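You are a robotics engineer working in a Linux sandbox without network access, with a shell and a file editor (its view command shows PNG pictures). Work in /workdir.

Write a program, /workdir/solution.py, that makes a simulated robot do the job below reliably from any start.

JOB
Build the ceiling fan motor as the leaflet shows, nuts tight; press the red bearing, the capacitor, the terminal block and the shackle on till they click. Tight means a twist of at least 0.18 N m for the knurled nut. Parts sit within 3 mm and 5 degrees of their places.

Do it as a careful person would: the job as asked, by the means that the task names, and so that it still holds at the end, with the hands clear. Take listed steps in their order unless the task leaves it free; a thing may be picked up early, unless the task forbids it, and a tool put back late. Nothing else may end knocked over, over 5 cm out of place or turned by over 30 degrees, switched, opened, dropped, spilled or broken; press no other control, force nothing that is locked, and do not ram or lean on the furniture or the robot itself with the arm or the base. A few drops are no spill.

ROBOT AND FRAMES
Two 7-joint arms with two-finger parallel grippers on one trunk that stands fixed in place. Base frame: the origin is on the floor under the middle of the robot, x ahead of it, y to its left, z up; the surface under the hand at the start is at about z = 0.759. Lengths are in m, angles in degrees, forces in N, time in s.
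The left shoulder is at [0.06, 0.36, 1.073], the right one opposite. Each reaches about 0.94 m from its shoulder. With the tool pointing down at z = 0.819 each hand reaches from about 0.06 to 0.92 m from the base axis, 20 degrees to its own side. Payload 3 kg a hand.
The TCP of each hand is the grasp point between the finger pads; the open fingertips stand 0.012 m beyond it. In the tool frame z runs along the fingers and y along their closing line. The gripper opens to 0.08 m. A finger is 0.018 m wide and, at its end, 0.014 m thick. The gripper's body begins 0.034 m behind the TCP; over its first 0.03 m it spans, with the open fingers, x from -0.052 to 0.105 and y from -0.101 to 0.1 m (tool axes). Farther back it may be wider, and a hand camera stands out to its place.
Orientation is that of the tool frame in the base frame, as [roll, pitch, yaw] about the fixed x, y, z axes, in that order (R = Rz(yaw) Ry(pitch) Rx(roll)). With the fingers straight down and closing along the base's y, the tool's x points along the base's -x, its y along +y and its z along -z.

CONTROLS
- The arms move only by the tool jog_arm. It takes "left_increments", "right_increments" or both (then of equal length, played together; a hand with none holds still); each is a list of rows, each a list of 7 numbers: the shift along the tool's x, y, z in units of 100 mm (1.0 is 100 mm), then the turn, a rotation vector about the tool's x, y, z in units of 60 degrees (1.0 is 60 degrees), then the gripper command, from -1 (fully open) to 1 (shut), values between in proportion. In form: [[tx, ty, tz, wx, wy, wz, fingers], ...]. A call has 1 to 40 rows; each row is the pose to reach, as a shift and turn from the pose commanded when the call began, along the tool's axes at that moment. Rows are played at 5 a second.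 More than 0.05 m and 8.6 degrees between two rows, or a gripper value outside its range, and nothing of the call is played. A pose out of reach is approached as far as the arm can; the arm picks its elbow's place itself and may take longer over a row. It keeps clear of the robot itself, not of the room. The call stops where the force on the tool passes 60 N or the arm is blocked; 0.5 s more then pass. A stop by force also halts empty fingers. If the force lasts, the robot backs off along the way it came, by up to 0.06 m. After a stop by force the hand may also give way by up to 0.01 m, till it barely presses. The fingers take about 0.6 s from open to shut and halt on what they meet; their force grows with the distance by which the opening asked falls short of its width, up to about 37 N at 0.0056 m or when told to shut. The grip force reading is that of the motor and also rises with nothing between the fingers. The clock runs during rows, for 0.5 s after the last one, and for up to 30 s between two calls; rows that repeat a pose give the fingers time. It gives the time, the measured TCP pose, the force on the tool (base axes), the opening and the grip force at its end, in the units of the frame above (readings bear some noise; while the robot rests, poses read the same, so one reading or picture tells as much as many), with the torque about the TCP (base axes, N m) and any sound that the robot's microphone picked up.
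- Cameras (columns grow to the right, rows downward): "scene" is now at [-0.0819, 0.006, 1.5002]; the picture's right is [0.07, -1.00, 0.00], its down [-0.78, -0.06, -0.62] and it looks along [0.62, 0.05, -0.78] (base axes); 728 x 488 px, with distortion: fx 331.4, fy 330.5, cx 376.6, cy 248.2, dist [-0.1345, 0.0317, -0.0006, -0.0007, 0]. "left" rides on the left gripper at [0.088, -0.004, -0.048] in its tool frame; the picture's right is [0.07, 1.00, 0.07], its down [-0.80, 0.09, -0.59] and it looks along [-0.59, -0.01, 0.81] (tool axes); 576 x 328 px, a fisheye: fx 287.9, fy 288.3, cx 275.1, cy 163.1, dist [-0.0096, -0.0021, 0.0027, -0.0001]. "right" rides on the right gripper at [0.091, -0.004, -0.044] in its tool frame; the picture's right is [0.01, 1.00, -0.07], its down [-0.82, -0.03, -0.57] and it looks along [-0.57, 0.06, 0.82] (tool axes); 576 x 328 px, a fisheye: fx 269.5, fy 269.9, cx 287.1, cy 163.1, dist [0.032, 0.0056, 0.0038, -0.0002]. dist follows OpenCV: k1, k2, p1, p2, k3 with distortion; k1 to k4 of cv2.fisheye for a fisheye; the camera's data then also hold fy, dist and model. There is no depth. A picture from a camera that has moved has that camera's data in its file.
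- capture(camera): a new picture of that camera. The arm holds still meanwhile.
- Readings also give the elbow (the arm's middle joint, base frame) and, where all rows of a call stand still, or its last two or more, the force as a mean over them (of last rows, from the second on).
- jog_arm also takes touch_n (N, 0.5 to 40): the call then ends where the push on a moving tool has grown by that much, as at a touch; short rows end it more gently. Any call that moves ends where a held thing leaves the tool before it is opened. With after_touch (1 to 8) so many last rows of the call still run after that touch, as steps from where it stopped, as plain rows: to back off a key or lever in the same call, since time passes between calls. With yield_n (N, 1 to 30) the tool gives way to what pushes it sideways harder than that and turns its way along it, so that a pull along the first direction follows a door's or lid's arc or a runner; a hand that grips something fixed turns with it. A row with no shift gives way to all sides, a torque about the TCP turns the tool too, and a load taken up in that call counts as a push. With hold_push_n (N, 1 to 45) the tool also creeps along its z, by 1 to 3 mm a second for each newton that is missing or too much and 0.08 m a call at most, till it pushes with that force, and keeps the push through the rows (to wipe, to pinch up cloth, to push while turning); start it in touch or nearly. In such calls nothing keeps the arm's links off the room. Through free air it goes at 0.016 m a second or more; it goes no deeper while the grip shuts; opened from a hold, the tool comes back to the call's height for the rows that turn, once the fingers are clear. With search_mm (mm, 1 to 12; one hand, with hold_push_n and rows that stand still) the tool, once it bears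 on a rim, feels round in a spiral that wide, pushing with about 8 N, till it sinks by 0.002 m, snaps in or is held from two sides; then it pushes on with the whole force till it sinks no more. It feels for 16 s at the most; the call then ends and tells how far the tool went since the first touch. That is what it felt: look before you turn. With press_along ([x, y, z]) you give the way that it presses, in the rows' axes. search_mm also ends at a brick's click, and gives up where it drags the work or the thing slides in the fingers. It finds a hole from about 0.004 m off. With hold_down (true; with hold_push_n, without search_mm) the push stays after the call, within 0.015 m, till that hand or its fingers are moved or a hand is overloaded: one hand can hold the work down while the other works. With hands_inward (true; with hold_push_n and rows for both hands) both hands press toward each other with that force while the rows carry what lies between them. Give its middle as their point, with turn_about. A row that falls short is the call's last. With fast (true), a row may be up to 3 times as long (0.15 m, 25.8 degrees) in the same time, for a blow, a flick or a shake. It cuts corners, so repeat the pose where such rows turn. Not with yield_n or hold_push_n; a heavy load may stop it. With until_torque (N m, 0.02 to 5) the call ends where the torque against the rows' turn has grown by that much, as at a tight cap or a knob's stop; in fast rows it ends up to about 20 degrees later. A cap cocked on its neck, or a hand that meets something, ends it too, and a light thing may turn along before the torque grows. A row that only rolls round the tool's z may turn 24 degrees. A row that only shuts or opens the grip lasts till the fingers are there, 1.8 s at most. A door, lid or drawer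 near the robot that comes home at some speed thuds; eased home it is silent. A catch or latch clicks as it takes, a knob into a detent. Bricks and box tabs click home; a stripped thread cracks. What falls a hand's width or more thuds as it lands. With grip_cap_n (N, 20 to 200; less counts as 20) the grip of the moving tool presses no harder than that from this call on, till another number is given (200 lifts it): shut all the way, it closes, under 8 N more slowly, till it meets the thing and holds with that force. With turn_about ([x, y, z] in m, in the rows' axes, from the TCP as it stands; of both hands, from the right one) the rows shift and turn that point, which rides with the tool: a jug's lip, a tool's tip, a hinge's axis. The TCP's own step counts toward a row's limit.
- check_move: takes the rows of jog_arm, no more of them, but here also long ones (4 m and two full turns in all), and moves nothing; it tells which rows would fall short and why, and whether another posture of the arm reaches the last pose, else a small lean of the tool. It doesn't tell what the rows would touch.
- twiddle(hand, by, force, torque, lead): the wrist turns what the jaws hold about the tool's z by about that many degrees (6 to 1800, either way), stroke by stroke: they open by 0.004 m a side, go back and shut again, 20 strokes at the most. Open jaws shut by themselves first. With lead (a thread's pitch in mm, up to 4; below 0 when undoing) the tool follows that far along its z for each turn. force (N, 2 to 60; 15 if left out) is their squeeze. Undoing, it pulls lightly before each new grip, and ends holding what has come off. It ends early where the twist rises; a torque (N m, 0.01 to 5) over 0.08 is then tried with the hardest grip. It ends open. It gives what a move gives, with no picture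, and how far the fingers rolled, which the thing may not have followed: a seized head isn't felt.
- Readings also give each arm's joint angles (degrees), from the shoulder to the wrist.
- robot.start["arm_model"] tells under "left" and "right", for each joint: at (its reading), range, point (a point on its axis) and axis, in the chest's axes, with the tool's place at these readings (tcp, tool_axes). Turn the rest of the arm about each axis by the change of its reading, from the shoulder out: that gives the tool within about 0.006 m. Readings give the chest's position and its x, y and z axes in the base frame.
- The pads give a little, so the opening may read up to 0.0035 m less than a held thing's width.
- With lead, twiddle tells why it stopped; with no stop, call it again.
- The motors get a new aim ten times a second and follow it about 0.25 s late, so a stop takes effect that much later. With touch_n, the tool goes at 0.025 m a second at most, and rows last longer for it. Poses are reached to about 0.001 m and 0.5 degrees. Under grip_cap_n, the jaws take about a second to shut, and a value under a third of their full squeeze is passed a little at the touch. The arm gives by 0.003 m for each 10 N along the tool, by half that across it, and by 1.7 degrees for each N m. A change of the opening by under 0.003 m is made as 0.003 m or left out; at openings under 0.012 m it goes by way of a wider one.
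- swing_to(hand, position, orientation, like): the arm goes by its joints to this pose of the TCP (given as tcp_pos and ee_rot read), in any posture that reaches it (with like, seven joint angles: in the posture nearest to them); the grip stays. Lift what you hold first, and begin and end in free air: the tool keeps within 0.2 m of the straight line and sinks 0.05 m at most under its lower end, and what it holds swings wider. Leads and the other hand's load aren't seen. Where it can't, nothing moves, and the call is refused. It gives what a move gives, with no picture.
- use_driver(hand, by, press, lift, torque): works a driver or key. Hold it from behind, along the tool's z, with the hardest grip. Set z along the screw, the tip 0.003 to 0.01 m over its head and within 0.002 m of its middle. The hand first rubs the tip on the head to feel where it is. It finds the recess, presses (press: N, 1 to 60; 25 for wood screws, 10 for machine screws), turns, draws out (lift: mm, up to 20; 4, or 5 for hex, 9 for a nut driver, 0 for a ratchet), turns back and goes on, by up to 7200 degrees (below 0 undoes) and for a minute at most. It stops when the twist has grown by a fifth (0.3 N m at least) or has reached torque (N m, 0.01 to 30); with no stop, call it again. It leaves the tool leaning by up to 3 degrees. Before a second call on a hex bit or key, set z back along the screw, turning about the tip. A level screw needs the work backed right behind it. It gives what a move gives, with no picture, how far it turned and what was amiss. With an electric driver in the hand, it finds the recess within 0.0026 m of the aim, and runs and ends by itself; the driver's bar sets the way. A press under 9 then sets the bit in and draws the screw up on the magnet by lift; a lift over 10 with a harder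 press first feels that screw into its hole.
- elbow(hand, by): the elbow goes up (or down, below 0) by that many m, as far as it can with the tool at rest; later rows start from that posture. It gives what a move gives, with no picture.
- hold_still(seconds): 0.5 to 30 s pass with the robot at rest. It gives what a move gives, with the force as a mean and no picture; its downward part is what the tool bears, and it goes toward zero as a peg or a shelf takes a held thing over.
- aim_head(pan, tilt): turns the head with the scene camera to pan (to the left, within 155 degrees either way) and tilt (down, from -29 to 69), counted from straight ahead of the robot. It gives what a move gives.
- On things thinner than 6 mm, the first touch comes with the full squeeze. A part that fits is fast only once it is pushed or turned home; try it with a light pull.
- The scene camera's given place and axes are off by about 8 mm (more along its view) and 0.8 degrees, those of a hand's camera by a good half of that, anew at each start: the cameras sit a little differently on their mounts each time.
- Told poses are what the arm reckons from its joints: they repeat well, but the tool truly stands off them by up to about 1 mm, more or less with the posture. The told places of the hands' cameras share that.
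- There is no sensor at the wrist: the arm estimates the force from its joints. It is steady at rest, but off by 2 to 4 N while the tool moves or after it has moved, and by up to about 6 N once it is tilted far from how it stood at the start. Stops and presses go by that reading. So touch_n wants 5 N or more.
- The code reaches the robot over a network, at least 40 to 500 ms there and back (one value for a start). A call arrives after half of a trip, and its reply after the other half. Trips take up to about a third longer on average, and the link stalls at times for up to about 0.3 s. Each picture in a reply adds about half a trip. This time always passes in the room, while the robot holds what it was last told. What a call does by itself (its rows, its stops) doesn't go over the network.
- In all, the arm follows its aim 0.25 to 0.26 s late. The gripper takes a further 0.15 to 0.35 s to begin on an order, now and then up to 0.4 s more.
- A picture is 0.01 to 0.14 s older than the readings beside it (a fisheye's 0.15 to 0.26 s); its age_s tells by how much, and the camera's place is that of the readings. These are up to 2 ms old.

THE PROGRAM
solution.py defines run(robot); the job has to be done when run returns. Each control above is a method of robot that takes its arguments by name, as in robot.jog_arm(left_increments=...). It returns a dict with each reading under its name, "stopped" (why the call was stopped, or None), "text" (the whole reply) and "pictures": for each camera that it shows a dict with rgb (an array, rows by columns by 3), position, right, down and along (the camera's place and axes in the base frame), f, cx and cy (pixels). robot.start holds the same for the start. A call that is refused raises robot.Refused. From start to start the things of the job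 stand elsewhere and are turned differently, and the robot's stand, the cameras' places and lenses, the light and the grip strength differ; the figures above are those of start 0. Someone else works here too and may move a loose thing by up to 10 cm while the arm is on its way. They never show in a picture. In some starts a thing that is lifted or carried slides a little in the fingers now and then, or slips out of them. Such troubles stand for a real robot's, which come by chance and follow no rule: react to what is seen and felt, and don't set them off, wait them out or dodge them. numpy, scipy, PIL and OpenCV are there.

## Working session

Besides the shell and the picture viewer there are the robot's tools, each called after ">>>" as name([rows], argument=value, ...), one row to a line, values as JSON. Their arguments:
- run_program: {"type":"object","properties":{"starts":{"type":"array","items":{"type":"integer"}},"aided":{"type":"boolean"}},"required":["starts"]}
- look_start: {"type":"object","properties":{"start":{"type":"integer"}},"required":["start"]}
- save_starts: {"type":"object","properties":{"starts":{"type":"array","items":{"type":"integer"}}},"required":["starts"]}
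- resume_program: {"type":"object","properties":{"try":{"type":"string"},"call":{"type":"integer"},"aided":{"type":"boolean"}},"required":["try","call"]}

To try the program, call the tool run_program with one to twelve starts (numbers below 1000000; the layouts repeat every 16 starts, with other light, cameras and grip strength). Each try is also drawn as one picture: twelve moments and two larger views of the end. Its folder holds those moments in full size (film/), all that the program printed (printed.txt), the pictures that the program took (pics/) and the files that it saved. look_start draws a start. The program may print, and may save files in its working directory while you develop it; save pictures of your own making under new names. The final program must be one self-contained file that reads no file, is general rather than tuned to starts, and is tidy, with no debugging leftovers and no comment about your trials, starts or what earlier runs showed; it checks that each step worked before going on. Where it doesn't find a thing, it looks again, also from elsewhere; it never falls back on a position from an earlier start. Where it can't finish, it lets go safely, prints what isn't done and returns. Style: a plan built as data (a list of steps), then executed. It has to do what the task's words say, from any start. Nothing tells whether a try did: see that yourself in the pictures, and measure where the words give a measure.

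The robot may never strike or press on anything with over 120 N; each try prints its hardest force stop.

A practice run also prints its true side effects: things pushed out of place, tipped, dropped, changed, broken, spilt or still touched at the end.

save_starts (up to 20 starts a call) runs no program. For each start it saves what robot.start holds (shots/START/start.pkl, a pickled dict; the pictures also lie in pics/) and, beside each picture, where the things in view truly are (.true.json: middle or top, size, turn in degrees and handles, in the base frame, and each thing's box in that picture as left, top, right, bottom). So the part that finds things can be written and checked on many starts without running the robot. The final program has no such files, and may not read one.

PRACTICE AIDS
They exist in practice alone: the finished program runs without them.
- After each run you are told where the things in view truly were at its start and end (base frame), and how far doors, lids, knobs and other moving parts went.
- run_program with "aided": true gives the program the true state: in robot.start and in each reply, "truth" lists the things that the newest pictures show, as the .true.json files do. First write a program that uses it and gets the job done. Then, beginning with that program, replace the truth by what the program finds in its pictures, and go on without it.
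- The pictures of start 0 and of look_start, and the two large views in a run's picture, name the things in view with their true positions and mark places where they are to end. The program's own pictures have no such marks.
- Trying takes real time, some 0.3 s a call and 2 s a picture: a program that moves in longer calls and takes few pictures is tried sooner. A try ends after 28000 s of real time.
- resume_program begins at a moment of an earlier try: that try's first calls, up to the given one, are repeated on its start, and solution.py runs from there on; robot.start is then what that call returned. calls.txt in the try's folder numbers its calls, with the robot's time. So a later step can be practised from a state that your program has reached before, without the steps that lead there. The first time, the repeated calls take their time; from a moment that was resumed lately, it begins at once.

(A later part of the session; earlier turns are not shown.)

```bash
cd /workdir; cat src/j_steps.py src/m_plan.py; cat build.sh d.sh lg.sh sec.sh
```

```text
# ------------------------------------------------------------------------- the kinds of step

HARDEST_PRESS = 55  # newtons
CARRIER_GIVE = 4  # the carrier tips this far when one of its ends is pressed


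@dataclass
class Survey:
    """Finds the bench and the parts on it."""
    name: str

    def do(self, shop):
        shop.get_bearings()
        shop.bench.search(shop.survey())


@dataclass
class Fit:
    """Puts one part in its place.

    seat: its place in the housing's frame.
    guide: the fitted part that it goes into or onto.
    lead: how far above its seat it first meets the guide, in millimetres.
    drop: from how far above its seat it may be let go, in millimetres.
    press_gap: the opening with which the fingertips can press on it, in millimetres.
    clicks: whether it has to be pressed until it clicks.
    touch: the push with which it is felt in, in newtons.
    """
    name: str
    shape: Shape
    seat: Pose
    guide: Shape
    lead: float
    drop: float
    press_gap: float = None
    clicks: bool = False
    touch: float = LIGHT_TOUCH
    part: Part = None
    clicked: bool = False
    shunned: list = field(default_factory=list)

    def do(self, shop):
        bench = shop.bench
        self.part = self.part or self.choose_part(bench)
        if self.shunned and (not self.part.pose or self.on_guide(bench)):
            self.inspect(shop)
        if not (self.on_guide(bench) or self.is_home(bench)):
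            self.fetch(shop)
            self.inspect(shop)
        for _ in range(2):
            if self.on_guide(bench) and not self.is_home(bench):
                self.press(shop)
                self.inspect(shop)
        if not self.is_home(bench):
            raise Trouble(f"the {self.shape.name} is not home")
        self.part.seat = self.seat

    def choose_part(self, bench):
        """Of like parts, the one with the most room round it."""
        def room(part):
            others = [p for p in bench.known(without=part) if p.shape in (HOUSING, *KIT)]
            return min(np.linalg.norm(p.middle - part.middle) - p.shape.radius for p in others) if part.pose else -1

        return max((part for part in bench.parts if part.shape is self.shape and not part.seat), key=room)

    def place(self, bench):
        """The seat in the base frame, going by where the guide was last seen."""
        guide = bench.fitted(self.guide)[0]
        pose = guide.pose @ guide.seat.inverse() @ self.seat
        yaw = (pose if self.guide.period else bench.housing.pose @ self.seat).yaw
        return Pose(pose.apply(self.lead * MM * Z), turn(Z, yaw)).at_height(bench.frame.pos[2] + self.seat.pos[2])

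    def loaded_place(self, bench):
        """The seat as it stands under a push. A part that clicks keeps the slant that it then has to its guide."""
        place = self.place(bench)
        if self.guide is not CARRIER:
            return place
        outward = unit((place.pos - bench.housing.pose.pos) * (1, 1, 0))
        return place.turned(turn(np.cross(Z, outward), CARRIER_GIVE))

    def error(self, bench):
        """The part's pose in its seat's frame."""
        guide = bench.fitted(self.guide)[0]
        seat = guide.pose @ guide.seat.inverse() @ self.seat if self.guide is CARRIER else self.place(bench)
        return seat.inverse() @ self.part.pose

    def on_guide(self, bench):
        """Whether the part is so placed that a press may bring it home."""
        if not self.part.pose or self.press_gap is None:
            return False
        error = self.error(bench)
        aside, tilt = (4 * MM, 20) if self.lead > 10 else (2.5 * MM, 8)
        return np.linalg.norm(error.pos[:2]) < aside and error.tilt < tilt and error.pos[2] < (self.lead + 0.5) * MM

    def is_home(self, bench):
        leeway = (4.5 * MM, 8) if self.guide is CARRIER or self.shape in (WASHER, NUT) else (2.5 * MM, 3.5)
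        return bool(self.part.pose) and self.clicked >= self.clicks and self.error(bench).near(Pose(), *leeway)

    def fetch(self, shop):
        """Takes the part and puts it onto its guide, by way of the board if it has to be turned over."""
        bench, part = shop.bench, self.part
        for _ in range(4):
            pictures = shop.examine(part)
            hides_motor = self.shape is COVER and np.linalg.norm(self.error(bench).pos) < COVER.radius
            direct = (part.pose.tilt < 20 and not hides_motor
                      and plan_transfer(bench, shop.arms, part, [self.place(bench)], self.drop * MM, self.shunned))
            transfer = direct or plan_detour(bench, shop.arms, part, self.shunned)
            if not transfer:
                self.set_aside(shop, hindrance(bench, shop.arms, part))
                continue
            if direct and shop.motor_seen_by is not transfer.arm:
                shop.watch_motor(transfer.arm, self.seat.apply(self.lead / 2 * MM * Z), self.guide)
            self.move(shop, part, pictures, transfer, direct)
            if direct:
                return
        raise Trouble(f"the {self.shape.name} would not come to lie right")

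    def set_aside(self, shop, other):
        """Moves another part to a free spot."""
        pictures = shop.examine(other)
        transfer = plan_detour(shop.bench, shop.arms, other, self.shunned)
        if transfer:
            self.move(shop, other, pictures, transfer, direct=False)

    def move(self, shop, part, pictures, transfer, direct):
        """Carries out a transfer, either directly onto the guide or to a spot on the board."""
        self.shunned.append(part.pose @ transfer.grasp.tool)
        hold = (RingHold if part.shape is ROTOR else Hold)(shop, part, transfer)
        try:
            hold.take(pictures)
            if direct:
                self.insert(shop.bench, hold, transfer)
            else:
                goal = transfer.goal.shifted(transfer.rise * Z) @ transfer.spin
                self.shunned.append(goal @ transfer.grasp.tool)
                hold.put_down(goal)
                self.shunned.pop()
        finally:
            hold.give_back()

    def insert(self, bench, hold, transfer):
        """Brings the held part over its guide, looks once more, feels it in and lets it go."""
        arm, lead, seat = hold.arm, self.lead * MM, self.loaded_place(bench) @ transfer.spin
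        hold.carry(seat.shifted((lead + 12 * MM) * Z))
        hold.check(arm.look())
        arm.heard, hold.shop.motor_seen_by = "", None
        arm.settle(hold.tool_for(seat.shifted((lead + 3 * MM) * Z)))
        lowest, unloaded = transfer.rise - 1 * MM, arm.force
        threaded = (self.drop if self.press_gap is None else max(self.drop, self.lead - 4)) * MM
        if not hold.feel_in(seat.shifted(lowest * Z), self.touch, threaded - lowest):
            raise Trouble(f"the {self.shape.name} did not go in")
        if self.guide is CARRIER and "snap" not in arm.heard:
            hold.lower(seat.shifted(-7 * MM * Z), FIRM_TOUCH)
        self.clicked = "snap" in arm.heard
        if self.shape is CAPACITOR:  # it stands too loosely to be let go before it clicks
            self.bear_down(arm, hold.tool_for(seat), unloaded)
        hold.let_go()

    def inspect(self, shop):
        """Sees how far along its guide the part has got; counts it as lost if it is not there."""
        bench, shape, part, seat = shop.bench, self.shape, self.part, self.place(shop.bench)
        midway = seat.apply(shape.middle + 0.4 * self.lead * MM * Z * (self.press_gap is not None))
        pictures = shop.views(shop.working, midway, 0.13 + 0.6 * shape.radius + 0.2 * self.lead * MM, subject=part)
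        bench.track_carrier(pictures)
        blockers, ticks = bench.blockers(seat.pos, part), np.arange(-3, 4) * MM
        heights = [self.place(bench).shifted(rise * Z) for rise in np.arange(0, self.lead + 5, 5) * MM]
        level = best_match(shape, heights, pictures, lattice(ticks, ticks, ticks[1:-1]), blockers)[1]
        level = fit(shape, level, pictures, LEVEL, COARSE if shape.period else FINE, blockers)
        slants = [level.turned(turn(axis, min(11, np.degrees(4 * MM / shape.radius))), shape.middle) for axis in spokes(8)]
        leaning = best_match(shape, [level, *slants], pictures, 1.5 * lattice(ticks, ticks, ticks), blockers)[1]
        leaning = fit(shape, leaning, pictures, FREE, COARSE, blockers)
        score, other = (match(shape, pose, pictures, blockers=blockers)[0] for pose in (level, leaning))
        part.pose = leaning if other > 1.15 * score else level
        log("inspect", score, other, self.error(bench).pos, "tilt", leaning.tilt, "yaw", self.error(bench).yaw, truth(shape, part.pose))  # DEV
        if max(score, other) < (1.1 if self.clicks or shape is WASHER else 0.7) * shape.least:
            part.lose()
        seen, part.seat = part.pose, self.seat if part.pose and self.error(bench).near(Pose(), 3 * MM, 3) else None
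        shop.motor_seen_by = shop.working if bench.track_motor(pictures, self.guide) else None
        part.pose, part.seat = seen, None

    def pressing_pose(self, shop, to_go):
        """An arm, its pose with the fingertips on top of the seated part, and how far above that it has to stop.

        A part that is far up the shaft is first pressed with flat fingertips, which keep it from jamming.
        """
        bench, seat, choices = shop.bench, self.loaded_place(shop.bench), []
        relief, top = bench.relief(without=self.part), seat.apply(self.shape.height * Z)
        for arm, yaw, tilt in itertools.product(shop.arms, range(90, 450, 180 if self.shape is SHACKLE else 15), (0, 50)):
            rot = seat.rot @ turn(Z, yaw) @ turn(Y, tilt) @ DOWN
            tool = Pose(top - rot @ (-HALF_PAD * np.sign(tilt), 0, FINGERTIP), rot)
            rise = max(0.0, relief.depth(tool.apply(arm.outline(self.press_gap * MM + 6 * MM)), 3).max())
            if rise == 0 or rise < to_go - 15 * MM:
                choices.append((arm.strain(tool) + tilt + 10 * (arm is not shop.working), arm, tool, rise))
        for _, arm, tool, rise in sorted(choices, key=lambda choice: choice[0]):
            if within_reach(bench, arm, tool):
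                return arm, tool, rise and rise + 6 * MM
        raise Trouble(f"there is no room to press the {self.shape.name}")

    def press(self, shop):
        """Presses the part down with the fingertips, harder and harder until it has got there."""
        bench, top, to_go = shop.bench, self.shape.height * Z, self.error(shop.bench).pos[2]
        arm, tool, rise = self.pressing_pose(shop, to_go)
        give = self.loaded_place(bench).apply(top) - self.place(bench).apply(top)
        start = tool.shifted((to_go + 12 * MM) * Z - give)
        clear = max(0.0, bench.relief().depth(start.apply(finger_points(0)), 3).max() + 5 * MM)
        shop.travel(arm, start.shifted(clear * Z), self.press_gap * MM)
        arm.settle(start.shifted(clear * Z), within=0.7 * MM)
        unloaded, arm.heard = arm.force, ""
        arm.move(start.at_height(tool.pos[2] + rise - 3 * MM), 2 * MM, touch_n=15)
        self.bear_down(arm, tool.shifted(rise * Z), unloaded, give, firmly=not rise)
        arm.move(start, 5 * MM)

    def bear_down(self, arm, tool, unloaded, give=0, firmly=True):
        """Pushes on, yielding sideways, until the part clicks or the tool is down at a pose."""
        for _ in range(80):
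            load, short = arm.force - unloaded, arm.pose.pos[2] - tool.pos[2]
            self.clicked |= "snap" in arm.heard
            there = self.clicked if self.clicks else short < 1 * MM and (load[2] > 15 or not firmly)
            log("  press", load[2], short / MM, load[:2] * MM, (arm.pose.pos - tool.pos)[:2], arm.pose.axis * 10 * MM, arm.heard)  # DEV
            if there or short < -6 * MM or load[2] > HARDEST_PRESS or "limit" in str(arm.stopped):
                return
            sideways = (load - np.clip(load, -4, 4)) * (0.15 * MM, 0.15 * MM, 0)
            arm.move(arm.aim.shifted(give + sideways - np.clip(short / 3, 2 * MM, 4 * MM) * Z), 1.5 * MM)
            give = 0


@dataclass
class Tighten:
    """Runs the nuts down crosswise, so that the cover stays level, and then turns each one tight.

    run: how far the nuts have to go down, in millimetres, at one turn for each.
    twist: the torque at which a nut counts as tight, in newton metres.
    """
    name: str
    run: float
    twist: float
    turned: dict = field(default_factory=dict)
    tightened: int = 0

    STROKE, OPEN = 118, 34 * MM

    def do(self, shop):
        nuts = shop.bench.fitted(NUT)
        for nut in nuts:
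            if self.turned.setdefault(nut, 0) < 360 * self.run - 240:
                self.run_down(shop, self.reach_round(shop, nut), nut, 360 * self.run - 240)
        for nut in (2 * nuts)[self.tightened:]:
            arm = self.reach_round(shop, nut)
            self.run_down(shop, arm, nut, 360 * self.run + 150)
            self.turn_tight(shop, arm, nut)
            self.tightened += 1

    def tool_on(self, shop, nut, angle):
        """The tool's pose on a nut, that many degrees into a stroke, with the camera facing the shaft."""
        housing = shop.bench.housing.pose
        top = housing.apply(self.seat_after(nut, angle).apply((NUT.height + 2 * MM) * Z))
        return Pose(top, turn(Z, heading(housing.pos - top) + self.STROKE / 2 - angle) @ DOWN)

    def seat_after(self, nut, angle):
        """A nut's place in the housing's frame once it is turned that much farther."""
        before, after = np.minimum((self.turned[nut] + np.array([0, angle])) / 360, self.run)
        return nut.seat.shifted((before - after) * MM * Z)

    def reach_round(self, shop, nut):
        """Brings open fingers round a nut; gives the arm."""
        arm = shop.arm_for(nut.middle)
        shop.watch_motor(arm, nut.seat.pos)
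        tool = self.tool_on(shop, nut, 0)
        shop.travel(arm, tool.shifted(22 * MM * Z), self.OPEN)
        if not arm.move(tool, 3 * MM, touch_n=LIGHT_TOUCH):
            raise Trouble("the fingers do not get round a nut")
        arm.settle(tool)
        return arm

    def count_turn(self, shop, nut, angle):
        nut.seat = self.seat_after(nut, angle)
        nut.pose = shop.bench.housing.pose @ nut.seat
        self.turned[nut] += angle
        shop.motor_seen_by = None

    def way_back(self, shop, nut, start):
        return [start, *line(start, self.tool_on(shop, nut, 0), 10 * MM, swing=23.8)]

    def run_down(self, shop, arm, nut, goal):
        """Makes quick strokes, a few in each call, until a nut has been turned that far."""
        while self.turned[nut] < goal:
            poses, openings = [], []
            while self.turned[nut] < goal and len(poses) < 28:
                back = self.way_back(shop, nut, poses[-1] if poses else arm.aim)
                forth = [self.tool_on(shop, nut, angle) for angle in np.linspace(0, self.STROKE, 6)]
                poses += back + forth
                openings += [self.OPEN] * len(back) + [0] * len(forth)
                self.count_turn(shop, nut, self.STROKE)
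            if not arm.follow(poses, openings) or abs(arm.gap - 2 * NUT.radius) > 3.5 * MM:
                log("NOTE", "stroke", arm.stopped, arm.gap / MM)  # DEV
                arm.grip(self.OPEN)
                raise Trouble("the fingers lost a nut")
        log("run down", self.turned[nut], arm.torque[2], arm.force * MM, truth(NUT, nut.pose))  # DEV
        arm.grip(self.OPEN)

    def turn_tight(self, shop, arm, nut):
        """Makes slow strokes until a nut resists with the twist asked."""
        for _ in range(12):
            arm.follow(self.way_back(shop, nut, arm.aim) + [self.tool_on(shop, nut, angle) for angle in (0, 5, 10)])
            arm.grip(0)
            start, holds = arm.pose, abs(arm.gap - 2 * NUT.radius) < 3.5 * MM
            stroke = [self.tool_on(shop, nut, angle) for angle in range(13, self.STROKE + 1, 3)]
            resists = not arm.follow(stroke, until_torque=self.twist)
            log("tight" if resists else "  loose", resists, self.turned[nut], start.offset(arm.pose)[1], arm.torque[2], arm.gap / MM, truth(NUT, nut.pose))  # DEV
            self.count_turn(shop, nut, start.offset(arm.pose)[1])
            arm.grip(self.OPEN)
            if holds and resists:
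                return
        raise Trouble("a nut does not get tight")


@dataclass
class Straighten:
    """Swings the loaded carrier, which turns freely on the shaft, back to its place by the capacitor's top."""
    name: str

    def do(self, shop):
        capacitor = shop.bench.fitted(CAPACITOR)[0]
        arm = shop.arm_for(shop.bench.housing.pose.apply(capacitor.seat.pos))
        for allowed in (1.8, 1.8, 2.2, 3):
            shop.watch_motor(arm, capacitor.seat.pos * Z)
            swing = (shop.bench.housing.pose.inverse() @ capacitor.pose @ capacitor.seat.inverse()).yaw
            if abs(swing) < allowed:
                return
            self.swing_back(shop, arm, capacitor, swing)
        raise Trouble("the carrier does not stay straight")

    def swing_back(self, shop, arm, capacitor, swing):
        width, yaws = 2 * CAPACITOR.radius, np.linspace(swing, 0, 3 + int(abs(swing) / 3))
        grips = [capacitor.seat @ Pose(CAPACITOR.height * Z, turn(Z, yaw) @ DOWN) for yaw in (90, -90)]
        arcs = [[shop.bench.housing.pose @ Pose(rot=turn(Z, yaw)) @ grip for yaw in yaws] for grip in grips]
        arc = min(arcs, key=lambda arc: arm.strain(arc[0]) + arm.strain(arc[-1]))
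        shop.travel(arm, arc[0].shifted(25 * MM * Z), width + 20 * MM)
        if not arm.move(arc[0], 3 * MM, touch_n=LIGHT_TOUCH):
            raise Trouble("the fingers do not get round the capacitor")
        arm.grip(width)
        arm.follow(arc)
        arm.settle(arc[-1], within=0.5 * MM)
        arm.grip(width + 20 * MM)


# ------------------------------------------------------------------------- the plan

def seat_at(z, xy=(0, 0), yaw=0):
    """A place in the housing's frame, given in millimetres."""
    return Pose(np.array([*xy, z]) * MM, turn(Z, yaw))


def make_plan():
    """The leaflet's steps, in its order."""
    return [
        Survey("find the parts"),
        Fit("press in the red bearing", RED_BEARING, seat_at(-23.7), HOUSING, 4.5, 3, press_gap=0, clicks=True),
        Fit("lay in the rotor ring", ROTOR, seat_at(-7), HOUSING, 7, 9),
        Fit("stand the stator in the bearing", STATOR, seat_at(-23.4), RED_BEARING, 15.4, 6),
        Fit("slide on the brass spacer", SPACER, seat_at(7), STATOR, 89, 60, press_gap=18),
        Fit("slide on the blue bearing", BLUE_BEARING, seat_at(18), STATOR, 78, 60, press_gap=18, touch=FIRM_TOUCH),
        Fit("put on the upper cover", COVER, seat_at(2), STATOR, 94, 20),
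        *(Fit(f"put on washer {k + 1}", WASHER, seat_at(8, stud), HOUSING, 17, 12, press_gap=10)
          for k, stud in enumerate(STUDS)),
        *(Fit(f"put on nut {k + 1}", NUT, seat_at(15.8, stud), HOUSING, 9.2, 4) for k, stud in enumerate(STUDS)),
        Tighten("tighten the nuts", run=5.8, twist=0.3),
        Fit("slide on the collar", COLLAR, seat_at(40), STATOR, 56, 35, press_gap=18, touch=FIRM_TOUCH),
        Fit("slide on the carrier", CARRIER, seat_at(54, yaw=-90), STATOR, 42, 20, press_gap=18, touch=FIRM_TOUCH),
        Fit("press on the terminal block", BLOCK, seat_at(58, (0, 37.4), -90), CARRIER, 6, 4, press_gap=0, clicks=True),
        Fit("press on the capacitor", CAPACITOR, seat_at(58, (0, -35.5)), CARRIER, 6.2, 4, press_gap=0, clicks=True,
            touch=FIRM_TOUCH),
        Straighten("set the carrier straight"),
        Fit("press on the shackle", SHACKLE, seat_at(78, yaw=-90), STATOR, 18, 12, press_gap=12, clicks=True),
        Straighten("see that the carrier is still straight"),
    ]


def attempt(step, shop, tries=8):
    """Does a step, trying again after a failure; tells whether it is done."""
    tries = CONF.get("tries", tries)  # DEV
    for _ in range(tries):
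        try:
            step.do(shop)
            return True
        except (Trouble, shop.robot.Refused, ValueError) as trouble:
            print(f"{step.name}: {trouble}")
            log_trouble(step, trouble)  # DEV
    return False


def clear_hands(shop):
    """Opens both hands and moves them aside."""
    for arm in sorted(shop.arms, key=lambda arm: arm is not shop.working):
        try:
            arm.grip(max(arm.opening, arm.gap + 7 * MM))
            shop.park(arm)
        except (Trouble, shop.robot.Refused) as trouble:
            print(f"The {arm.side} hand could not be parked: {trouble}")


def run(robot):
    shop, plan = Workshop(robot), make_plan()
    shop, plan = restore(shop, plan)  # DEV
    while plan and attempt(plan[0], shop):
        plan.pop(0)
        checkpoint(shop, plan)  # DEV
    clear_hands(shop)
    print("Not done: " + "; ".join(step.name for step in plan) if plan else "The motor is built.")
    summary(shop)  # DEV
cd /workdir; cat src/a_head.py src/b_model.py src/b_parts.py src/c_picture.py src/d_*.py src/e_arm.py src/[f-m]_*.py > all.py; cat all.py src/dev.py > lib.py; grep -v '# DEV' all.py > final.py
# usage: d.sh [stop] [run n]   (dev build; with run n prints the call to resume from)
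cd /workdir; ./build.sh; cp lib.py solution.py
echo "CONF['stop']=${1:-None}" >> solution.py
if [ -n "$2" ]; then echo "CONF['resume']=('$2',$3)" >> solution.py
t=$(grep "==== done $3 " runs/$2/log.txt | awk '{print $1}'); e=$(tail -1 runs/$2/log.txt | awk '{print $1}'); c=$(tail -1 runs/$2/calls.txt | awk '{print $1}')
grep -q " END " runs/$2/log.txt && t=$((t+c-e))
echo "CONF['call']=$t" >> solution.py; echo resume at $t; fi
# lg.sh [run] : compact log
r=${1:-$(ls runs | tail -1)}; grep -v "  stopped stopped in row.*changed by as much" /workdir/runs/$r/log.txt | sed 's/  */ /g' | cut -c1-${W:-170}
# sec.sh run fromstep [lines]: compact log after a step
W=${W:-150} sh /workdir/lg.sh $1 | awk "/==== done $2 /{f=1;next} f" | grep -vE "hover|looks| at \(|in hand|guide |  *motor 0" | sed 's/ q \[\[.*//; s/TRUE d/T/; s/terminal //; s/ change.*//' | awk '{k=$4; if(k=="lower"||k=="press"){n++; if(n>3){last=$0; next}} else {if(n>3) print "  ..." n " " last; n=0} print}' | head -${3:-40}
```

```bash
cd /workdir; ls runs | tail -14; sh sec.sh 050_start89 5 40
```

```text
049_start87
049_start88
050_start70
050_start73
050_start89
050_start90
050_start91
050_start92
050_start93
050_start94
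050_start95
050_start96
050_start97
050_start98
 338 607 p78 examine blue bearing 0.76 (477.7 -228.2 781.8) tilt 0.00 yaw -2.19
 338 607 p78 plan blue bearing right cost 6.59 pitch 15.00 open 52.00 yaws -315.66 -315.92 tilts 15.00 15.00 rise 31.89
 343 617 p79 down (-0.1 0.1 0.3) (-2.2 0.6 0.3) None
 344 619 p79 gripped True 33.60 35.00 (-0.1 0.4 -0.4) 32.40
 353 635 p81 lower 20 (0.6 0.4 42.6) F (-0.1 -0.5 -0.7) 
 354 636 p81 unload (-0.5 -1.1 -0.2) (505.7 -9.7 910.3)
 363 650 p83 inspect 0.56 0.57 (0.2 1.1 73.5) tilt 1.07 yaw -0.03 
 367 659 p83 press 0.30 43.96 (1.6 -1.8) (0.3 0.4) (-0.0 -0.0 -10.0) 
 368 661 p83 press 6.60 43.86 (1.5 -2.2) (0.1 0.5) (0.0 0.0 -10.0) 
 369 663 p83 press 14.90 43.86 (-0.1 -3.2) (0.2 0.6) (0.0 0.0 -10.0) 
  ...18  384 687 p83 press 39.30 0.76 (-2.8 -6.0) (1.9 1.9) (0.1 0.1 -10.0) 
 392 701 p85 inspect 0.54 0.55 (-0.0 0.8 30.1) tilt 1.80 yaw -0.02 
 396 715 p85 press -2.10 30.39 (-1.0 0.5) (0.2 0.8) (-4.5 -6.2 -6.4) 
 397 716 p85 press 8.30 30.29 (0.9 1.8) (0.5 0.9) (-4.5 -6.2 -6.4) 
 398 718 p85 press 19.40 30.29 (-0.4 0.8) (1.5 1.5) (-4.5 -6.2 -6.4) 
  ...7  402 725 p85 press 51.20 28.19 (-3.6 -2.1) (3.1 3.8) (-4.5 -6.2 -6.4) 
 403 726 p85 stopped stopped in row 4 (right hand): the force on the tool passed its limit at 62 N (the readings are from after the stop); the command
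 403 726 p85 press -3.20 25.49 (0.7 1.6) (4.5 3.9) (-4.5 -6.2 -6.4) 
 413 743 p87 inspect 0.40 0.44 (0.4 1.1 25.3) tilt 6.85 yaw 0.16 
 413 743 p87 TROUBLE slide on the blue bearing the blue bearing is not home ['attempt', 'do']
 419 752 p89 inspect 0.48 0.49 (0.1 1.0 25.2) tilt 2.48 yaw -0.22 
 423 766 p89 press 2.30 25.09 (-1.9 0.1) (0.5 0.0) (-4.5 -6.2 -6.4) 
 424 768 p89 press 11.30 25.09 (-3.3 -1.3) (0.8 0.2) (-4.5 -6.2 -6.4) 
 425 770 p89 press 21.60 25.09 (-3.9 -2.4) (0.9 0.5) (-4.5 -6.2 -6.4) 
  ...13  435 786 p89 press 42.40 0.59 (-3.4 -3.8) (0.7 0.7) (-4.5 -6.2 -6.4) 
 445 804 p91 inspect 0.49 0.51 (0.5 1.0 -0.0) tilt 0.53 yaw 0.25 
 445 804 p91 ==== done 6 slide on the blue bearing
 453 817 p93 examine upper cover 0.60 (559.6 338.2 795.8) tilt 0.00 yaw 35.87
 453 817 p93 plan upper cover left cost 12.53 pitch 45.00 open 63.00 yaws -99.13 -50.95 tilts 45.00 45.00 rise 0.00
 464 840 p96 down (0.2 0.1 -0.6) (-0.6 2.0 0.8) None
 465 842 p96 gripped True 44.40 46.00 (-0.0 0.1 -0.6) 32.20
 480 880 p98 lower 7 (0.0 -1.0 0.4) F (-1.0 1.4 -2.3) 
 481 881 p98 unload (-1.4 0.2 -4.4) (504.9 -10.4 820.5)
 491 898 p100 inspect 0.51 0.51 (0.8 -0.7 -0.6) tilt 0.21 yaw 0.39 
 491 898 p100 ==== done 7 put on the upper cover
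 498 910 p102 examine washer 0.57 (625.6 171.0 785.8) tilt 0.00 yaw 0.37
 498 910 p102 plan washer left cost 19.96 pitch 15.00 open 35.00 yaws -355.66 -25.39 tilts 15.00 15.00 rise 11.80
 504 926 p103 down (0.9 0.0 -0.2) (-0.8 1.2 2.0) None
 505 928 p103 gripped True 16.80 18.00 (0.8 0.1 -0.3) 32.00
 514 943 p105 lower 7 (0.3 -0.0 5.6) F (-1.1 0.9 2.4) 
```

```bash
cd /workdir; sh sec.sh 050_start70 7 90 | cut -c1-140
```

```text
 429 631 p94 examine washer 0.65 (490.8 177.8 774.8) tilt 0.00 yaw -1.11
 429 631 p94 plan washer left cost 34.69 pitch 12.40 open 29.00 yaws -356.11 -56.03 tilts 12.40 12.40 rise 9.96
 435 641 p95 down (0.5 0.2 -0.1) (0.5 0.4 0.3) None
 436 642 p95 gripped True 7.00 18.00 (0.5 -0.3 0.1) 33.30
 438 644 p95 TROUBLE put on washer 1 the fingers missed the washer ['attempt', 'do', 'fetch', 'move', 'take']
 447 659 p97 examine washer 0.22 (493.2 171.7 765.3) tilt 33.80 yaw 0.20
 456 673 p100 rummaged washer 0.35 (384.4 95.3 827.6) 52.62 19
 464 686 p102 examine washer 0.22 (383.3 95.9 832.0) tilt 59.46 yaw 11.13
 464 686 p102 found washer (506.4 190.3 766.6) tilt 49.07 [0.64, 0.71, 0.65, 0.65, 0.28, 0.0]
 472 705 p104 examine washer 0.03 (513.6 182.5 757.8) tilt 0.00 yaw -1.83
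 472 705 p104 found washer (488.1 173.5 776.8) tilt 39.84 [0.69, 0.66, 0.74, 0.74, 0.69, 0.24]
 472 705 p104 TROUBLE put on washer 1 the washer is not where it seemed to be ['attempt', 'do', 'fetch', 'examine']
 480 719 p106 examine washer 0.30 (490.8 174.5 776.9) tilt 23.96 yaw 1.13
 480 719 p106 plan washer left cost 48.60 pitch 30.24 open 25.00 yaws -51.17 -21.53 tilts 6.43 16.43 rise 1.30
 484 731 p107 TROUBLE put on washer 1 the washer seems to have moved ['attempt', 'do', 'fetch', 'move', 'take']
 493 744 p109 examine washer 0.27 (488.4 173.7 774.2) tilt 40.87 yaw 13.19
 493 744 p109 TROUBLE put on washer 1 there is no way to grip the washer ['attempt', 'do', 'fetch', 'hindrance']
 501 782 p111 examine washer 0.33 (489.8 171.8 773.0) tilt 23.63 yaw 5.86
 501 782 p111 plan washer left cost 43.54 pitch 23.63 open 25.00 yaws -52.32 -315.00 tilts 0.00 8.63 rise 0.15
 501 782 p111 plan washer left cost 29.25 pitch 9.50 open 29.00 yaws -359.85 -14.71 tilts 9.50 9.50 rise 6.66
 508 805 p113 examine washer 0.71 (451.4 174.5 774.8) tilt 0.00 yaw -2.17
 508 805 p113 plan washer left cost 29.45 pitch 9.50 open 29.00 yaws -354.78 -15.06 tilts 9.50 9.50 rise 6.66
 513 814 p114 down (-0.1 0.6 -0.7) (-0.8 1.0 0.9) None
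 514 815 p114 gripped True 15.80 18.00 (-0.1 0.6 -0.7) 33.30
 518 819 p115 TROUBLE put on washer 1 the washer slipped out ['attempt', 'do', 'fetch', 'set_aside', 'move', 'put_down', 'carry']
 526 829 p117 examine washer 0.33 (489.5 171.8 772.5) tilt 23.70 yaw 9.68
 526 829 p117 plan washer left cost 50.07 pitch 23.70 open 25.00 yaws -51.95 -315.00 tilts 0.00 8.70 rise 0.00
 530 839 p118 TROUBLE put on washer 1 the washer seems to have moved ['attempt', 'do', 'fetch', 'move', 'take']
 539 851 p120 examine washer 0.31 (489.8 172.1 772.7) tilt 23.14 yaw 8.58
 539 851 p120 TROUBLE put on washer 1 there is no way to grip the washer ['attempt', 'do', 'fetch', 'hindrance']
 547 893 p122 examine washer 0.33 (489.9 172.3 773.7) tilt 24.95 yaw 10.38
 547 893 p122 plan washer left cost 55.58 pitch 24.95 open 25.00 yaws -51.36 -315.00 tilts 0.00 9.95 rise 0.82
 553 908 p123 down (0.8 0.1 0.7) (1.1 2.1 1.0) touch
 554 909 p123 shut (0.9 0.1 0.8) (1.2 2.0 0.4) 15.40 30.10
 554 909 p123 gripped True 15.40 18.00 (0.9 0.1 0.8) 30.10
 559 920 p124 lower 7 (0.2 -0.3 0.0) F (2.2 0.7 1.0) 
 560 920 p124 unload (2.3 0.6 1.0) (501.8 -161.5 767.1)
 571 936 p126 examine washer 0.64 (504.6 -159.0 766.8) tilt 0.00 yaw -0.83
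 571 936 p126 plan washer right cost 43.71 pitch 0.00 open 35.00 yaws -284.78 -284.71 tilts 0.00 0.00 rise 10.69
 582 955 p129 down (0.1 -0.1 -0.2) (-0.7 0.3 -1.0) touch
 583 958 p129 shut (-0.0 -0.0 -0.1) (0.3 0.5 -0.9) 16.90 18.70
 583 958 p129 gripped True 16.90 18.00 (-0.0 -0.0 -0.1) 18.70
 590 965 p131 lower 7 (0.5 0.1 1.4) F (-1.1 -0.5 3.3) 
 591 966 p131 unload (0.1 0.0 -0.7) (497.0 -40.9 826.8)
 600 976 p133 inspect 0.48 0.47 (-0.4 -0.1 -0.3) tilt 4.40 yaw 0.15 
 600 976 p133 ==== done 8 put on washer 1
 610 992 p135 examine washer 0.71 (484.9 228.2 774.8) tilt 0.00 yaw 0.07
 610 992 p135 found washer (460.4 303.7 766.8) tilt 0.00 [0.79, 0.71, 0.76, 0.76, 0.71]
 610 992 p135 plan washer left cost 2.52 pitch 0.00 open 35.00 yaws -354.78 -34.62 tilts 0.00 0.00 rise 7.09
 622 1012 p138 down (0.1 0.0 0.1) (0.3 1.0 0.3) None
 623 1013 p138 gripped True 16.10 18.00 (0.1 0.1 0.1) 33.00
 637 1031 p140 lower 7 (-0.4 -0.6 0.2) F (0.6 1.0 0.6) 
 638 1032 p140 unload (0.7 0.9 0.5) (354.3 76.4 822.2)
 647 1042 p142 inspect 0.57 0.57 (0.1 -0.4 -0.5) tilt 6.84 yaw -0.15 
 647 1042 p142 ==== done 9 put on washer 2
 654 1050 p144 examine washer 0.79 (460.5 303.3 765.5) tilt 0.00 yaw -3.31
 654 1050 p144 plan washer left cost 42.47 pitch 0.00 open 35.00 yaws -4.78 -4.50 tilts 0.00 0.00 rise 10.69
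 659 1058 p145 down (0.4 0.5 1.0) (0.6 2.3 1.9) touch
 660 1061 p145 stopped stopped in row 9 (left hand): the held thing left the tool; the commanded pose is now the measured one (460.9 303.8 7
 660 1061 p145 shut (0.4 0.4 1.1) (0.1 2.0 0.7) 16.00 30.30
 660 1061 p145 gripped True 16.00 18.00 (0.4 0.4 1.1) 30.30
 665 1067 p147 SLID 0.75 (0.0 0.0 0.5) 0.00 0.74
 670 1073 p147 lower 7 (0.1 -0.1 6.5) F (0.8 0.7 0.5) 
 672 1076 p147 lower 7 (0.1 0.3 6.5) F (0.8 2.0 -0.3) 
 674 1079 p147 lower 7 (0.3 -0.3 6.5) F (0.3 1.8 0.4) 
  ...13  694 1109 p147 lower 7 (0.7 -0.2 0.7) F (3.6 -1.3 2.6) 
 695 1110 p147 unload (2.2 -1.1 1.8) (485.8 89.1 826.2)
 705 1124 p149 inspect 0.52 0.53 (1.0 -0.0 0.2) tilt 11.50 yaw 0.05 
 705 1124 p149 ==== done 10 put on washer 3
 711 1131 p151 examine washer 0.71 (445.0 221.6 774.8) tilt 0.00 yaw -5.79
 711 1131 p151 plan washer left cost 9.73 pitch 0.00 open 35.00 yaws -354.78 -324.91 tilts 0.00 0.00 rise 10.79
 716 1142 p152 down (-0.1 -0.3 0.1) (-0.4 0.5 1.0) None
 717 1144 p152 gripped True 16.70 18.00 (-0.1 -0.3 0.1) 33.00
 729 1159 p154 lower 7 (-0.1 -0.1 8.4) F (0.3 0.9 1.2) 
 731 1162 p154 lower 7 (-0.2 -0.1 8.3) F (0.2 1.9 0.6) 
 733 1165 p154 lower 7 (0.2 -0.3 8.1) F (0.1 1.6 0.5) 
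  ...5  737 1172 p154 lower 7 (0.1 -0.3 0.8) F (3.6 -0.6 2.0) 
 738 1172 p154 unload (3.3 1.1 1.4) (366.8 -52.9 826.4)
 747 1184 p156 inspect 0.59 0.61 (0.8 -1.3 0.3) tilt 8.37 yaw -0.44 
 747 1184 p156 ==== done 11 put on washer 4
 754 1195 p158 examine nut 0.53 (368.8 242.1 777.3) tilt 0.00 yaw 3.94
 754 1195 p158 plan nut left cost 6.58 pitch 15.00 open 42.00 yaws -54.78 -54.19 tilts 15.00 15.00 rise 0.00
 759 1204 p159 down (-0.5 0.1 0.6) (0.2 1.3 0.8) None
 760 1205 p159 gripped True 25.10 25.00 (-0.5 0.1 0.6) 32.80
 774 1223 p161 lower 7 (-0.0 -0.5 1.1) F (0.7 1.1 0.3) 
 775 1224 p161 unload (1.2 0.7 -2.7) (496.6 -40.3 823.7)
 784 1234 p163 inspect 0.51 0.50 (0.2 -0.8 -0.3) tilt 3.58 yaw -0.02 
 784 1234 p163 ==== done 12 put on nut 1
 791 1246 p165 examine nut 0.53 (313.4 173.2 777.3) tilt 0.00 yaw 0.74
 791 1246 p165 plan nut left cost 2.81 pitch 15.00 open 42.00 yaws -64.78 -64.61 tilts 15.00 15.00 rise 0.00
```

```bash
cd /workdir; cat t87.py; python t87.py 2>&1 | tail -40; cat lp.py pv.py; cat src/dev.py
```

```text
import glob,re,collections
rows=[]
for r in sorted(glob.glob('runs/04[589]_*')+glob.glob('runs/05*')):
    cur=None
    for l in open(r+'/log.txt'):
        m=re.search(r'plan washer (\w+) cost ([\d.]+) pitch ([\d.]+) open ([\d.]+) yaws (\S+) (\S+) tilts (\S+) (\S+)',l)
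        if m: cur=dict(r=r[5:8]+r[-3:],side=m[1][0],cost=float(m[2]),pitch=float(m[3]),yaw=float(m[5]),end=float(m[6]),n=0,g=False,f=0,gap=0); rows.append(cur); continue
        if not cur or 'out' in cur: continue
        if ' shut ' in l: cur['g']=True
        if 'gripped' in l: cur['f']=float(l.split()[-1]); cur['gap']=float(l.split()[5])
        if '   at (' in l: cur['n']+=1
        if 'TROUBLE' in l: cur['out']=re.sub(r'.*washer (\d) ',r'\1 ',l.split('[')[0]).replace('arm did not get through (stopped in ','')[:44]
        elif '==== done' in l: cur['out']='ok'; cur['k']=l.split('washer ')[1][0]
        elif 'examine' in l: cur['out']='moved'
c=collections.defaultdict(list)
for x in rows: c[(x['pitch'] if x['pitch']<31 else 99,x['g'])].append(x)
for k in sorted(c): print(k,len(c[k]),'bad',sum(x.get('out') not in('ok','moved') for x in c[k]),'slow',sum(x['n']>3 for x in c[k]))
for x in rows:
    if x.get('out') not in('ok','moved'): print(x['r'],x['side'],x['cost'],x['pitch'],x['yaw'],x['g'],x['f'],x['gap'],x.get('out'))
for v in ('045','048','049','050'): print(v,[round(x['cost']) for x in rows if x['r'][:3]==v and not x['g']])
(0.0, True) 7 bad 1 slow 1
(4.0, False) 9 bad 0 slow 1
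(7.0, False) 3 bad 0 slow 0
(8.0, False) 10 bad 1 slow 2
(8.94, False) 9 bad 0 slow 0
(9.5, False) 15 bad 2 slow 0
(10.62, False) 3 bad 1 slow 1
(12.4, False) 22 bad 5 slow 5
(15.0, False) 37 bad 3 slow 8
(15.0, True) 1 bad 0 slow 0
(15.51, False) 13 bad 0 slow 0
(16.52, False) 1 bad 0 slow 1
(23.63, False) 1 bad 1 slow 0
(23.7, False) 1 bad 1 slow 0
(24.95, True) 1 bad 0 slow 0
(30.24, False) 1 bad 1 slow 0
(99, True) 1 bad 0 slow 0
045t57 l 39.04 12.4 -4.55 False 34.2 16.3 4 the left row 13 (left hand): the held thin
045t61 l 25.81 8.0 -347.56 False 56.9 15.8 1 the left row 10 (left hand): the held thin
048t69 l 13.65 15.0 -10.13 False 45.6 15.8 2 the washer slipped out 
048t69 l 70.85 15.0 -90.13 False 0 0 2 the washer has moved 
048t69 r 36.69 10.62 -11.11 False 45.7 16.2 4 the right row 15 (right hand): the held th
048t69 l 43.04 0.0 -82.15 True 16.5 17.2 4 the left row 21 (left hand): the held thin
048t75 l 46.05 12.4 -6.77 False 48.1 15.1 1 the washer did not go in 
048t77 l 18.3 0.0 -57.11 False 42.3 29.8 1 the fingers missed the washer 
048t77 l 20.6 0.0 -317.11 False 42.0 15.6 1 the washer did not go in 
048t77 l 14.84 0.0 -67.11 False 41.8 16.1 3 the washer did not go in 
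050t70 l 34.69 12.4 -356.11 False 33.3 7.0 1 the fingers missed the washer 
050t70 l 48.6 30.24 -51.17 False 0 0 1 the washer seems to have moved 
050t70 l 43.54 23.63 -52.32 False 0 0 None
050t70 l 29.45 9.5 -354.78 False 33.3 15.8 1 the washer slipped out 
050t70 l 50.07 23.7 -51.95 False 0 0 1 the washer seems to have moved 
050t89 l 36.99 12.4 -16.99 False 32.0 13.9 4 the fingers missed the washer 
050t90 l 28.54 12.4 -5.33 False 66.0 15.9 4 the left row 9 (left hand): the held thing
050t94 l 9.46 15.0 -353.75 False 48.9 16.3 4 the washer has shifted in the fingers 
050t96 l 24.99 9.5 -5.43 False 63.5 7.4 2 the fingers missed the washer 
045 [36, 25, 10, 8, 15, 35, 42, 11, 21, 13, 29, 39, 10, 4, 36, 33, 46, 31, 18, 18, 26, 27, 10, 33, 9, 18, 8, 16, 18, 11, 25, 32, 15, 20, 16, 11, 8, 13, 24, 28, 7]
048 [30, 14, 28, 16, 12, 6, 43, 48, 19, 14, 71, 27, 37, 35, 29, 9, 10, 37, 26, 10, 8, 15, 35, 42, 11, 20, 11, 26, 37, 14, 6, 46, 33, 46, 42, 11, 38, 13, 12, 15, 19, 6, 18, 21, 22, 2, 15, 16, 32, 9, 33, 9]
049 [25, 29, 5, 10, 19, 11, 26, 37, 16, 7, 14, 21, 12, 25, 36, 16, 24, 24, 20, 25, 19, 16, 11, 8, 13, 24, 28, 7, 13, 6, 32, 31, 26, 14, 28, 37, 35, 29, 5, 10, 40, 25, 10, 8, 34, 7, 42, 11]
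050 [35, 49, 44, 29, 29, 50, 3, 10, 20, 11, 26, 37, 20, 11, 29, 37, 43, 15, 6, 46, 29, 41, 10, 21, 34, 12, 20, 8, 19, 41, 27, 10, 34, 9, 15, 16, 8, 19, 16, 14, 25, 28, 14, 26, 16, 20, 4, 14, 16]
from dat import *
def pic(run,n):
    d,e,t,gap,w,side,call,j=pickle.load(open(f'/workdir/runs/{run}/p/{n}.pkl','rb')); d['rgb']=cv2.imdecode(np.frombuffer(j,np.uint8),1)
    p=Picture(d,Pose(*e),Pose(*t),gap,w); p.side=side; p.call=call; return p
def ck(run,n): return U_(open(f'/workdir/runs/{run}/ck{n}.pkl','rb')).load()[0]
# pv.py run cols n1 n2 ...   whole pictures
from lp import *
import sys
sheet([cv2.putText(pic(sys.argv[1],int(n)).rgb.copy(),n,(5,20),0,.6,(255,255,0),1) for n in sys.argv[3:]],int(sys.argv[2]))


import os, pickle, time, sys, io, traceback
FINDS = {}
STATE = dict(calls=0, t=0, pics=0, notes=[], sounds=[], maxf=0)
CONF = dict(resume=None, stop=None)
def log(*a):
    def f(v):
        if isinstance(v, np.ndarray): return "(" + " ".join("%.1f" % x for x in v.ravel() * 1000) + ")"
        if isinstance(v, (float, np.floating)): return "%.2f" % v
        return str(v)
    line = "%4d %4.0f p%d " % (STATE["calls"], STATE["t"], STATE["pics"]) + " ".join(f(v) for v in a)
    if a[0] in ("SLID", "searched", "missing", "check_move", "motor not seen", "NOTE"): STATE["notes"].append(str(STATE["calls"]) + ":" + " ".join(f(v) for v in a)[:40])
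    if os.getcwd() != "/workdir":
        with open("log.txt", "a") as o: o.write(line + "\n")
    elif os.environ.get("V"): print(line)
def truth(shape, pose):
    t = STATE.get("truth")
    if not t: return ""
    t = t["things"] if isinstance(t, dict) else t
    m = pose.apply(shape.middle); t = [x for x in t if shape.name.split()[-1] == x["name"].split()[-1] and "centre" in x]
    if not t: return "TRUE none"
    x = min(t, key=lambda x: np.linalg.norm(x["centre"] - m))
    return "TRUE d%s yaw %s tilt %s z %s" % (((x["centre"] - m) / MM).round(1).tolist(), x.get("yaw"), x.get("tilt"), x.get("foot_top_z"))
def log_reply(arm):
    r = arm.reply; STATE["t"] = r["t"]; STATE["maxf"] = max(STATE["maxf"], np.linalg.norm(arm.force))
    h = [l for l in r["text"].splitlines() if "heard" in l]
    if h: STATE["sounds"].append("%d:%s" % (STATE["calls"], h[0][7:30])); log("  ~", h)
    if arm.stopped and "as much as" not in arm.stopped: log("  stopped", arm.stopped, arm.pose.pos, arm.force * MM)
    if arm.side == "right" and r["right_elbow"][1] < -0.43: log("  ELBOW", r["right_elbow"], arm.angles.round().tolist(), arm.pose.pos)
    if np.linalg.norm(arm.force[:2]) > 14: log("  SIDEFORCE", arm.force * MM, arm.pose.pos)
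def log_picture(arm, picture, data):
    STATE["pics"] += 1
    os.makedirs("p", exist_ok=True)
    d = {k: v for k, v in data.items() if k != "rgb"}
    pickle.dump((d, (arm.mount_error.pos, arm.mount_error.rot), (arm.pose.pos, arm.pose.rot), arm.gap, picture.white, arm.side, STATE["calls"], cv2.imencode(".jpg", picture.rgb, [1, 97, cv2.IMWRITE_JPEG_SAMPLING_FACTOR, 0x111111])[1].tobytes()), open("p/%d.pkl" % STATE["pics"], "wb"))
def log_trouble(step, trouble):
    log("TROUBLE", step.name, trouble, [f.name for f in traceback.extract_tb(trouble.__traceback__)])
SHAPES = {s.name: s for s in (HOUSING, *KIT, *PROPS.values())}
CLASSES = {k: v for k, v in list(globals().items()) if isinstance(v, type) and v.__module__ == Pose.__module__}
class P_(pickle.Pickler):
    def persistent_id(self, o):
        if isinstance(o, Shape): return ("s", o.name)
        if isinstance(o, type) and CLASSES.get(o.__name__) is o: return ("c", o.__name__)
        if o is STATE.get("robot", 0): return ("r", 0)
class U_(pickle.Unpickler):
    def persistent_load(self, i): return SHAPES[i[1]] if i[0] == "s" else CLASSES[i[1]] if i[0] == "c" else STATE.get("robot")
def checkpoint(shop, plan):
    n = len(make_plan()) - len(plan)
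    log("==== done", n, make_plan()[n - 1].name, "q", [a.angles.round().astype(int).tolist() for a in shop.arms])
    bare = shop.bench.__dict__.pop("bare", None)
    with open("ck%d.pkl" % n, "wb") as o: P_(o).dump((shop, STATE["calls"]))
    if bare: shop.bench.__dict__["bare"] = bare
    if CONF["stop"] == n: del plan[:]
def restore(shop, plan):
    for k in CONF.get("skip", ()): plan[k - 1].do = lambda shop: None
    if CONF["resume"]:
        name, n = CONF["resume"]
        fresh = shop
        shop, calls = U_(open("/workdir/runs/%s/ck%d.pkl" % (name, n), "rb")).load()
        for a, b in zip([shop, *shop.arms], [fresh, *fresh.arms]): a.__dict__ = {**b.__dict__, **a.__dict__}
        for a, b in zip(shop.arms, fresh.arms): a.body = b.body
        STATE["calls"] += CONF.get("call", calls)
        for p in shop.bench.known(): p.pose = Pose(p.pose.pos, Rotation.from_matrix(p.pose.rot).as_matrix())
        for a in shop.arms: a._read(STATE["robot"].start)
        return shop, plan[n:]
    return shop, plan
def summary(shop):
    log("END", [(p.shape.name, (p.middle * 1000).round(1).tolist()) for p in shop.bench.fitted()][:1])
    print("sounds", *STATE["sounds"], "| notes", STATE["notes"][:12], "| maxF %.0f pics %d cpu %.0f" % (STATE["maxf"], STATE["pics"], time.process_time()))
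class Counting:
    def __init__(self, robot): self._r = robot
    def __getattr__(self, k):
        v = getattr(self._r, k)
        if k in ("start", "Refused"): return v
        def call(*a, **kw):
            STATE["calls"] += 1
            r = v(*a, **kw)
            if r.get("truth"): STATE["truth"] = r["truth"]
            return r
        return call
_run = run
def run(robot):
    STATE["robot"] = Counting(robot)
    _run(STATE["robot"])
```

```bash
cd /workdir; sh sec.sh 050_start96 8 8 | cut -c1-140; sh sec.sh 050_start90 10 8 | cut -c1-140;  sh sec.sh 050_start89 10 14 | cut -c1-140; python pv.py 050_start70 2 93 94 95 96; ls runs/050_start70 runs/050_start70/film | head -60 | tr '\n' ' '
```

```text
 528 827 p106 examine washer 0.63 (510.0 120.6 777.4) tilt 0.00 yaw -0.76
 528 827 p106 plan washer left cost 24.99 pitch 9.50 open 35.00 yaws -5.43 -45.05 tilts 9.50 9.50 rise 9.52
 535 838 p107 down (0.4 0.2 0.9) (0.8 -1.8 2.7) None
 536 840 p107 gripped True 7.40 18.00 (0.4 0.8 -0.2) 63.50
 538 843 p107 TROUBLE put on washer 2 the fingers missed the washer ['attempt', 'do', 'fetch', 'move', 'take']
 547 856 p109 examine washer 0.05 (502.6 125.3 772.4) tilt 20.42 yaw -1.01
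 547 856 p109 found washer (601.7 85.2 761.5) tilt 10.08 [0.46, 0.56, 0.33, 0.57, 0.57, 0.0]
 555 869 p111 examine washer 0.74 (601.9 85.1 761.1) tilt 0.00 yaw -0.26
 552 905 p110 examine washer 0.50 (439.0 226.7 787.4) tilt 0.00 yaw -1.04
 552 905 p110 plan washer left cost 28.54 pitch 12.40 open 35.00 yaws -5.33 -145.27 tilts 12.40 12.40 rise 9.76
 567 931 p113 down (0.5 -0.0 0.6) (-1.7 1.0 1.6) None
 568 932 p113 gripped True 15.90 18.00 (0.2 0.3 -0.3) 66.00
 572 937 p114 ~ ['heard: thud, thud']
 572 937 p114 stopped stopped in row 9 (left hand): the held thing left the tool; the commanded pose is now the measured one (427.6 163.1 88
 572 937 p114 TROUBLE put on washer 4 the left arm did not get through (stopped in row 9 (left hand): the held thing left the tool; the comm
 580 949 p116 inspect 0.09 0.07 (0.2 -0.9 7.4) tilt 1.55 yaw -0.13 
 603 1096 p123 examine washer 0.52 (571.4 132.2 785.8) tilt 0.00 yaw -1.69
 603 1096 p123 plan washer left cost 36.99 pitch 12.40 open 29.00 yaws -16.99 -336.93 tilts 12.40 12.40 rise 9.71
 609 1107 p124 down (-0.3 -0.4 0.5) (0.1 0.3 3.0) None
 610 1109 p124 gripped True 13.90 18.00 (-0.6 -1.0 -0.4) 32.00
 612 1112 p124 TROUBLE put on washer 4 the fingers missed the washer ['attempt', 'do', 'fetch', 'move', 'take']
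 621 1129 p126 examine washer 0.57 (570.9 133.0 785.8) tilt 0.00 yaw -8.81
 621 1129 p126 plan washer left cost 42.96 pitch 12.40 open 29.00 yaws -16.99 -336.93 tilts 12.40 12.40 rise 9.71
 627 1140 p127 down (-0.3 -0.1 0.7) (-2.1 1.4 2.8) None
 628 1142 p127 gripped True 14.80 18.00 (0.0 -0.1 -0.4) 32.40
 636 1156 p129 lower 7 (0.5 0.1 0.2) F (-2.1 1.1 0.9) 
 637 1157 p129 unload (-2.0 1.1 0.9) (435.0 -68.6 835.8)
 646 1171 p131 inspect 0.51 0.47 (-0.9 0.6 0.1) tilt 18.17 yaw -0.76 
 646 1171 p131 ==== done 11 put on washer 4
 653 1183 p133 examine nut 0.47 (425.0 226.8 788.3) tilt 0.00 yaw 1.88
runs/050_start70: calls.txt ck1.pkl ck10.pkl ck11.pkl ck12.pkl ck13.pkl ck14.pkl ck15.pkl ck16.pkl ck17.pkl ck18.pkl ck19.pkl ck2.pkl ck20.pkl ck21.pkl ck22.pkl ck23.pkl ck3.pkl ck4.pkl ck5.pkl ck6.pkl ck7.pkl ck8.pkl ck9.pkl film film.png log.txt p pics printed.txt solution.py  runs/050_start70/film: 00_0s.png 01_51s.png 02_132s.png 03_252s.png 04_387s.png 05_592s.png 06_930s.png 07_1144s.png 08_1411s.png 09_1736s.png 10_2380s.png 11_2685s.png 
```

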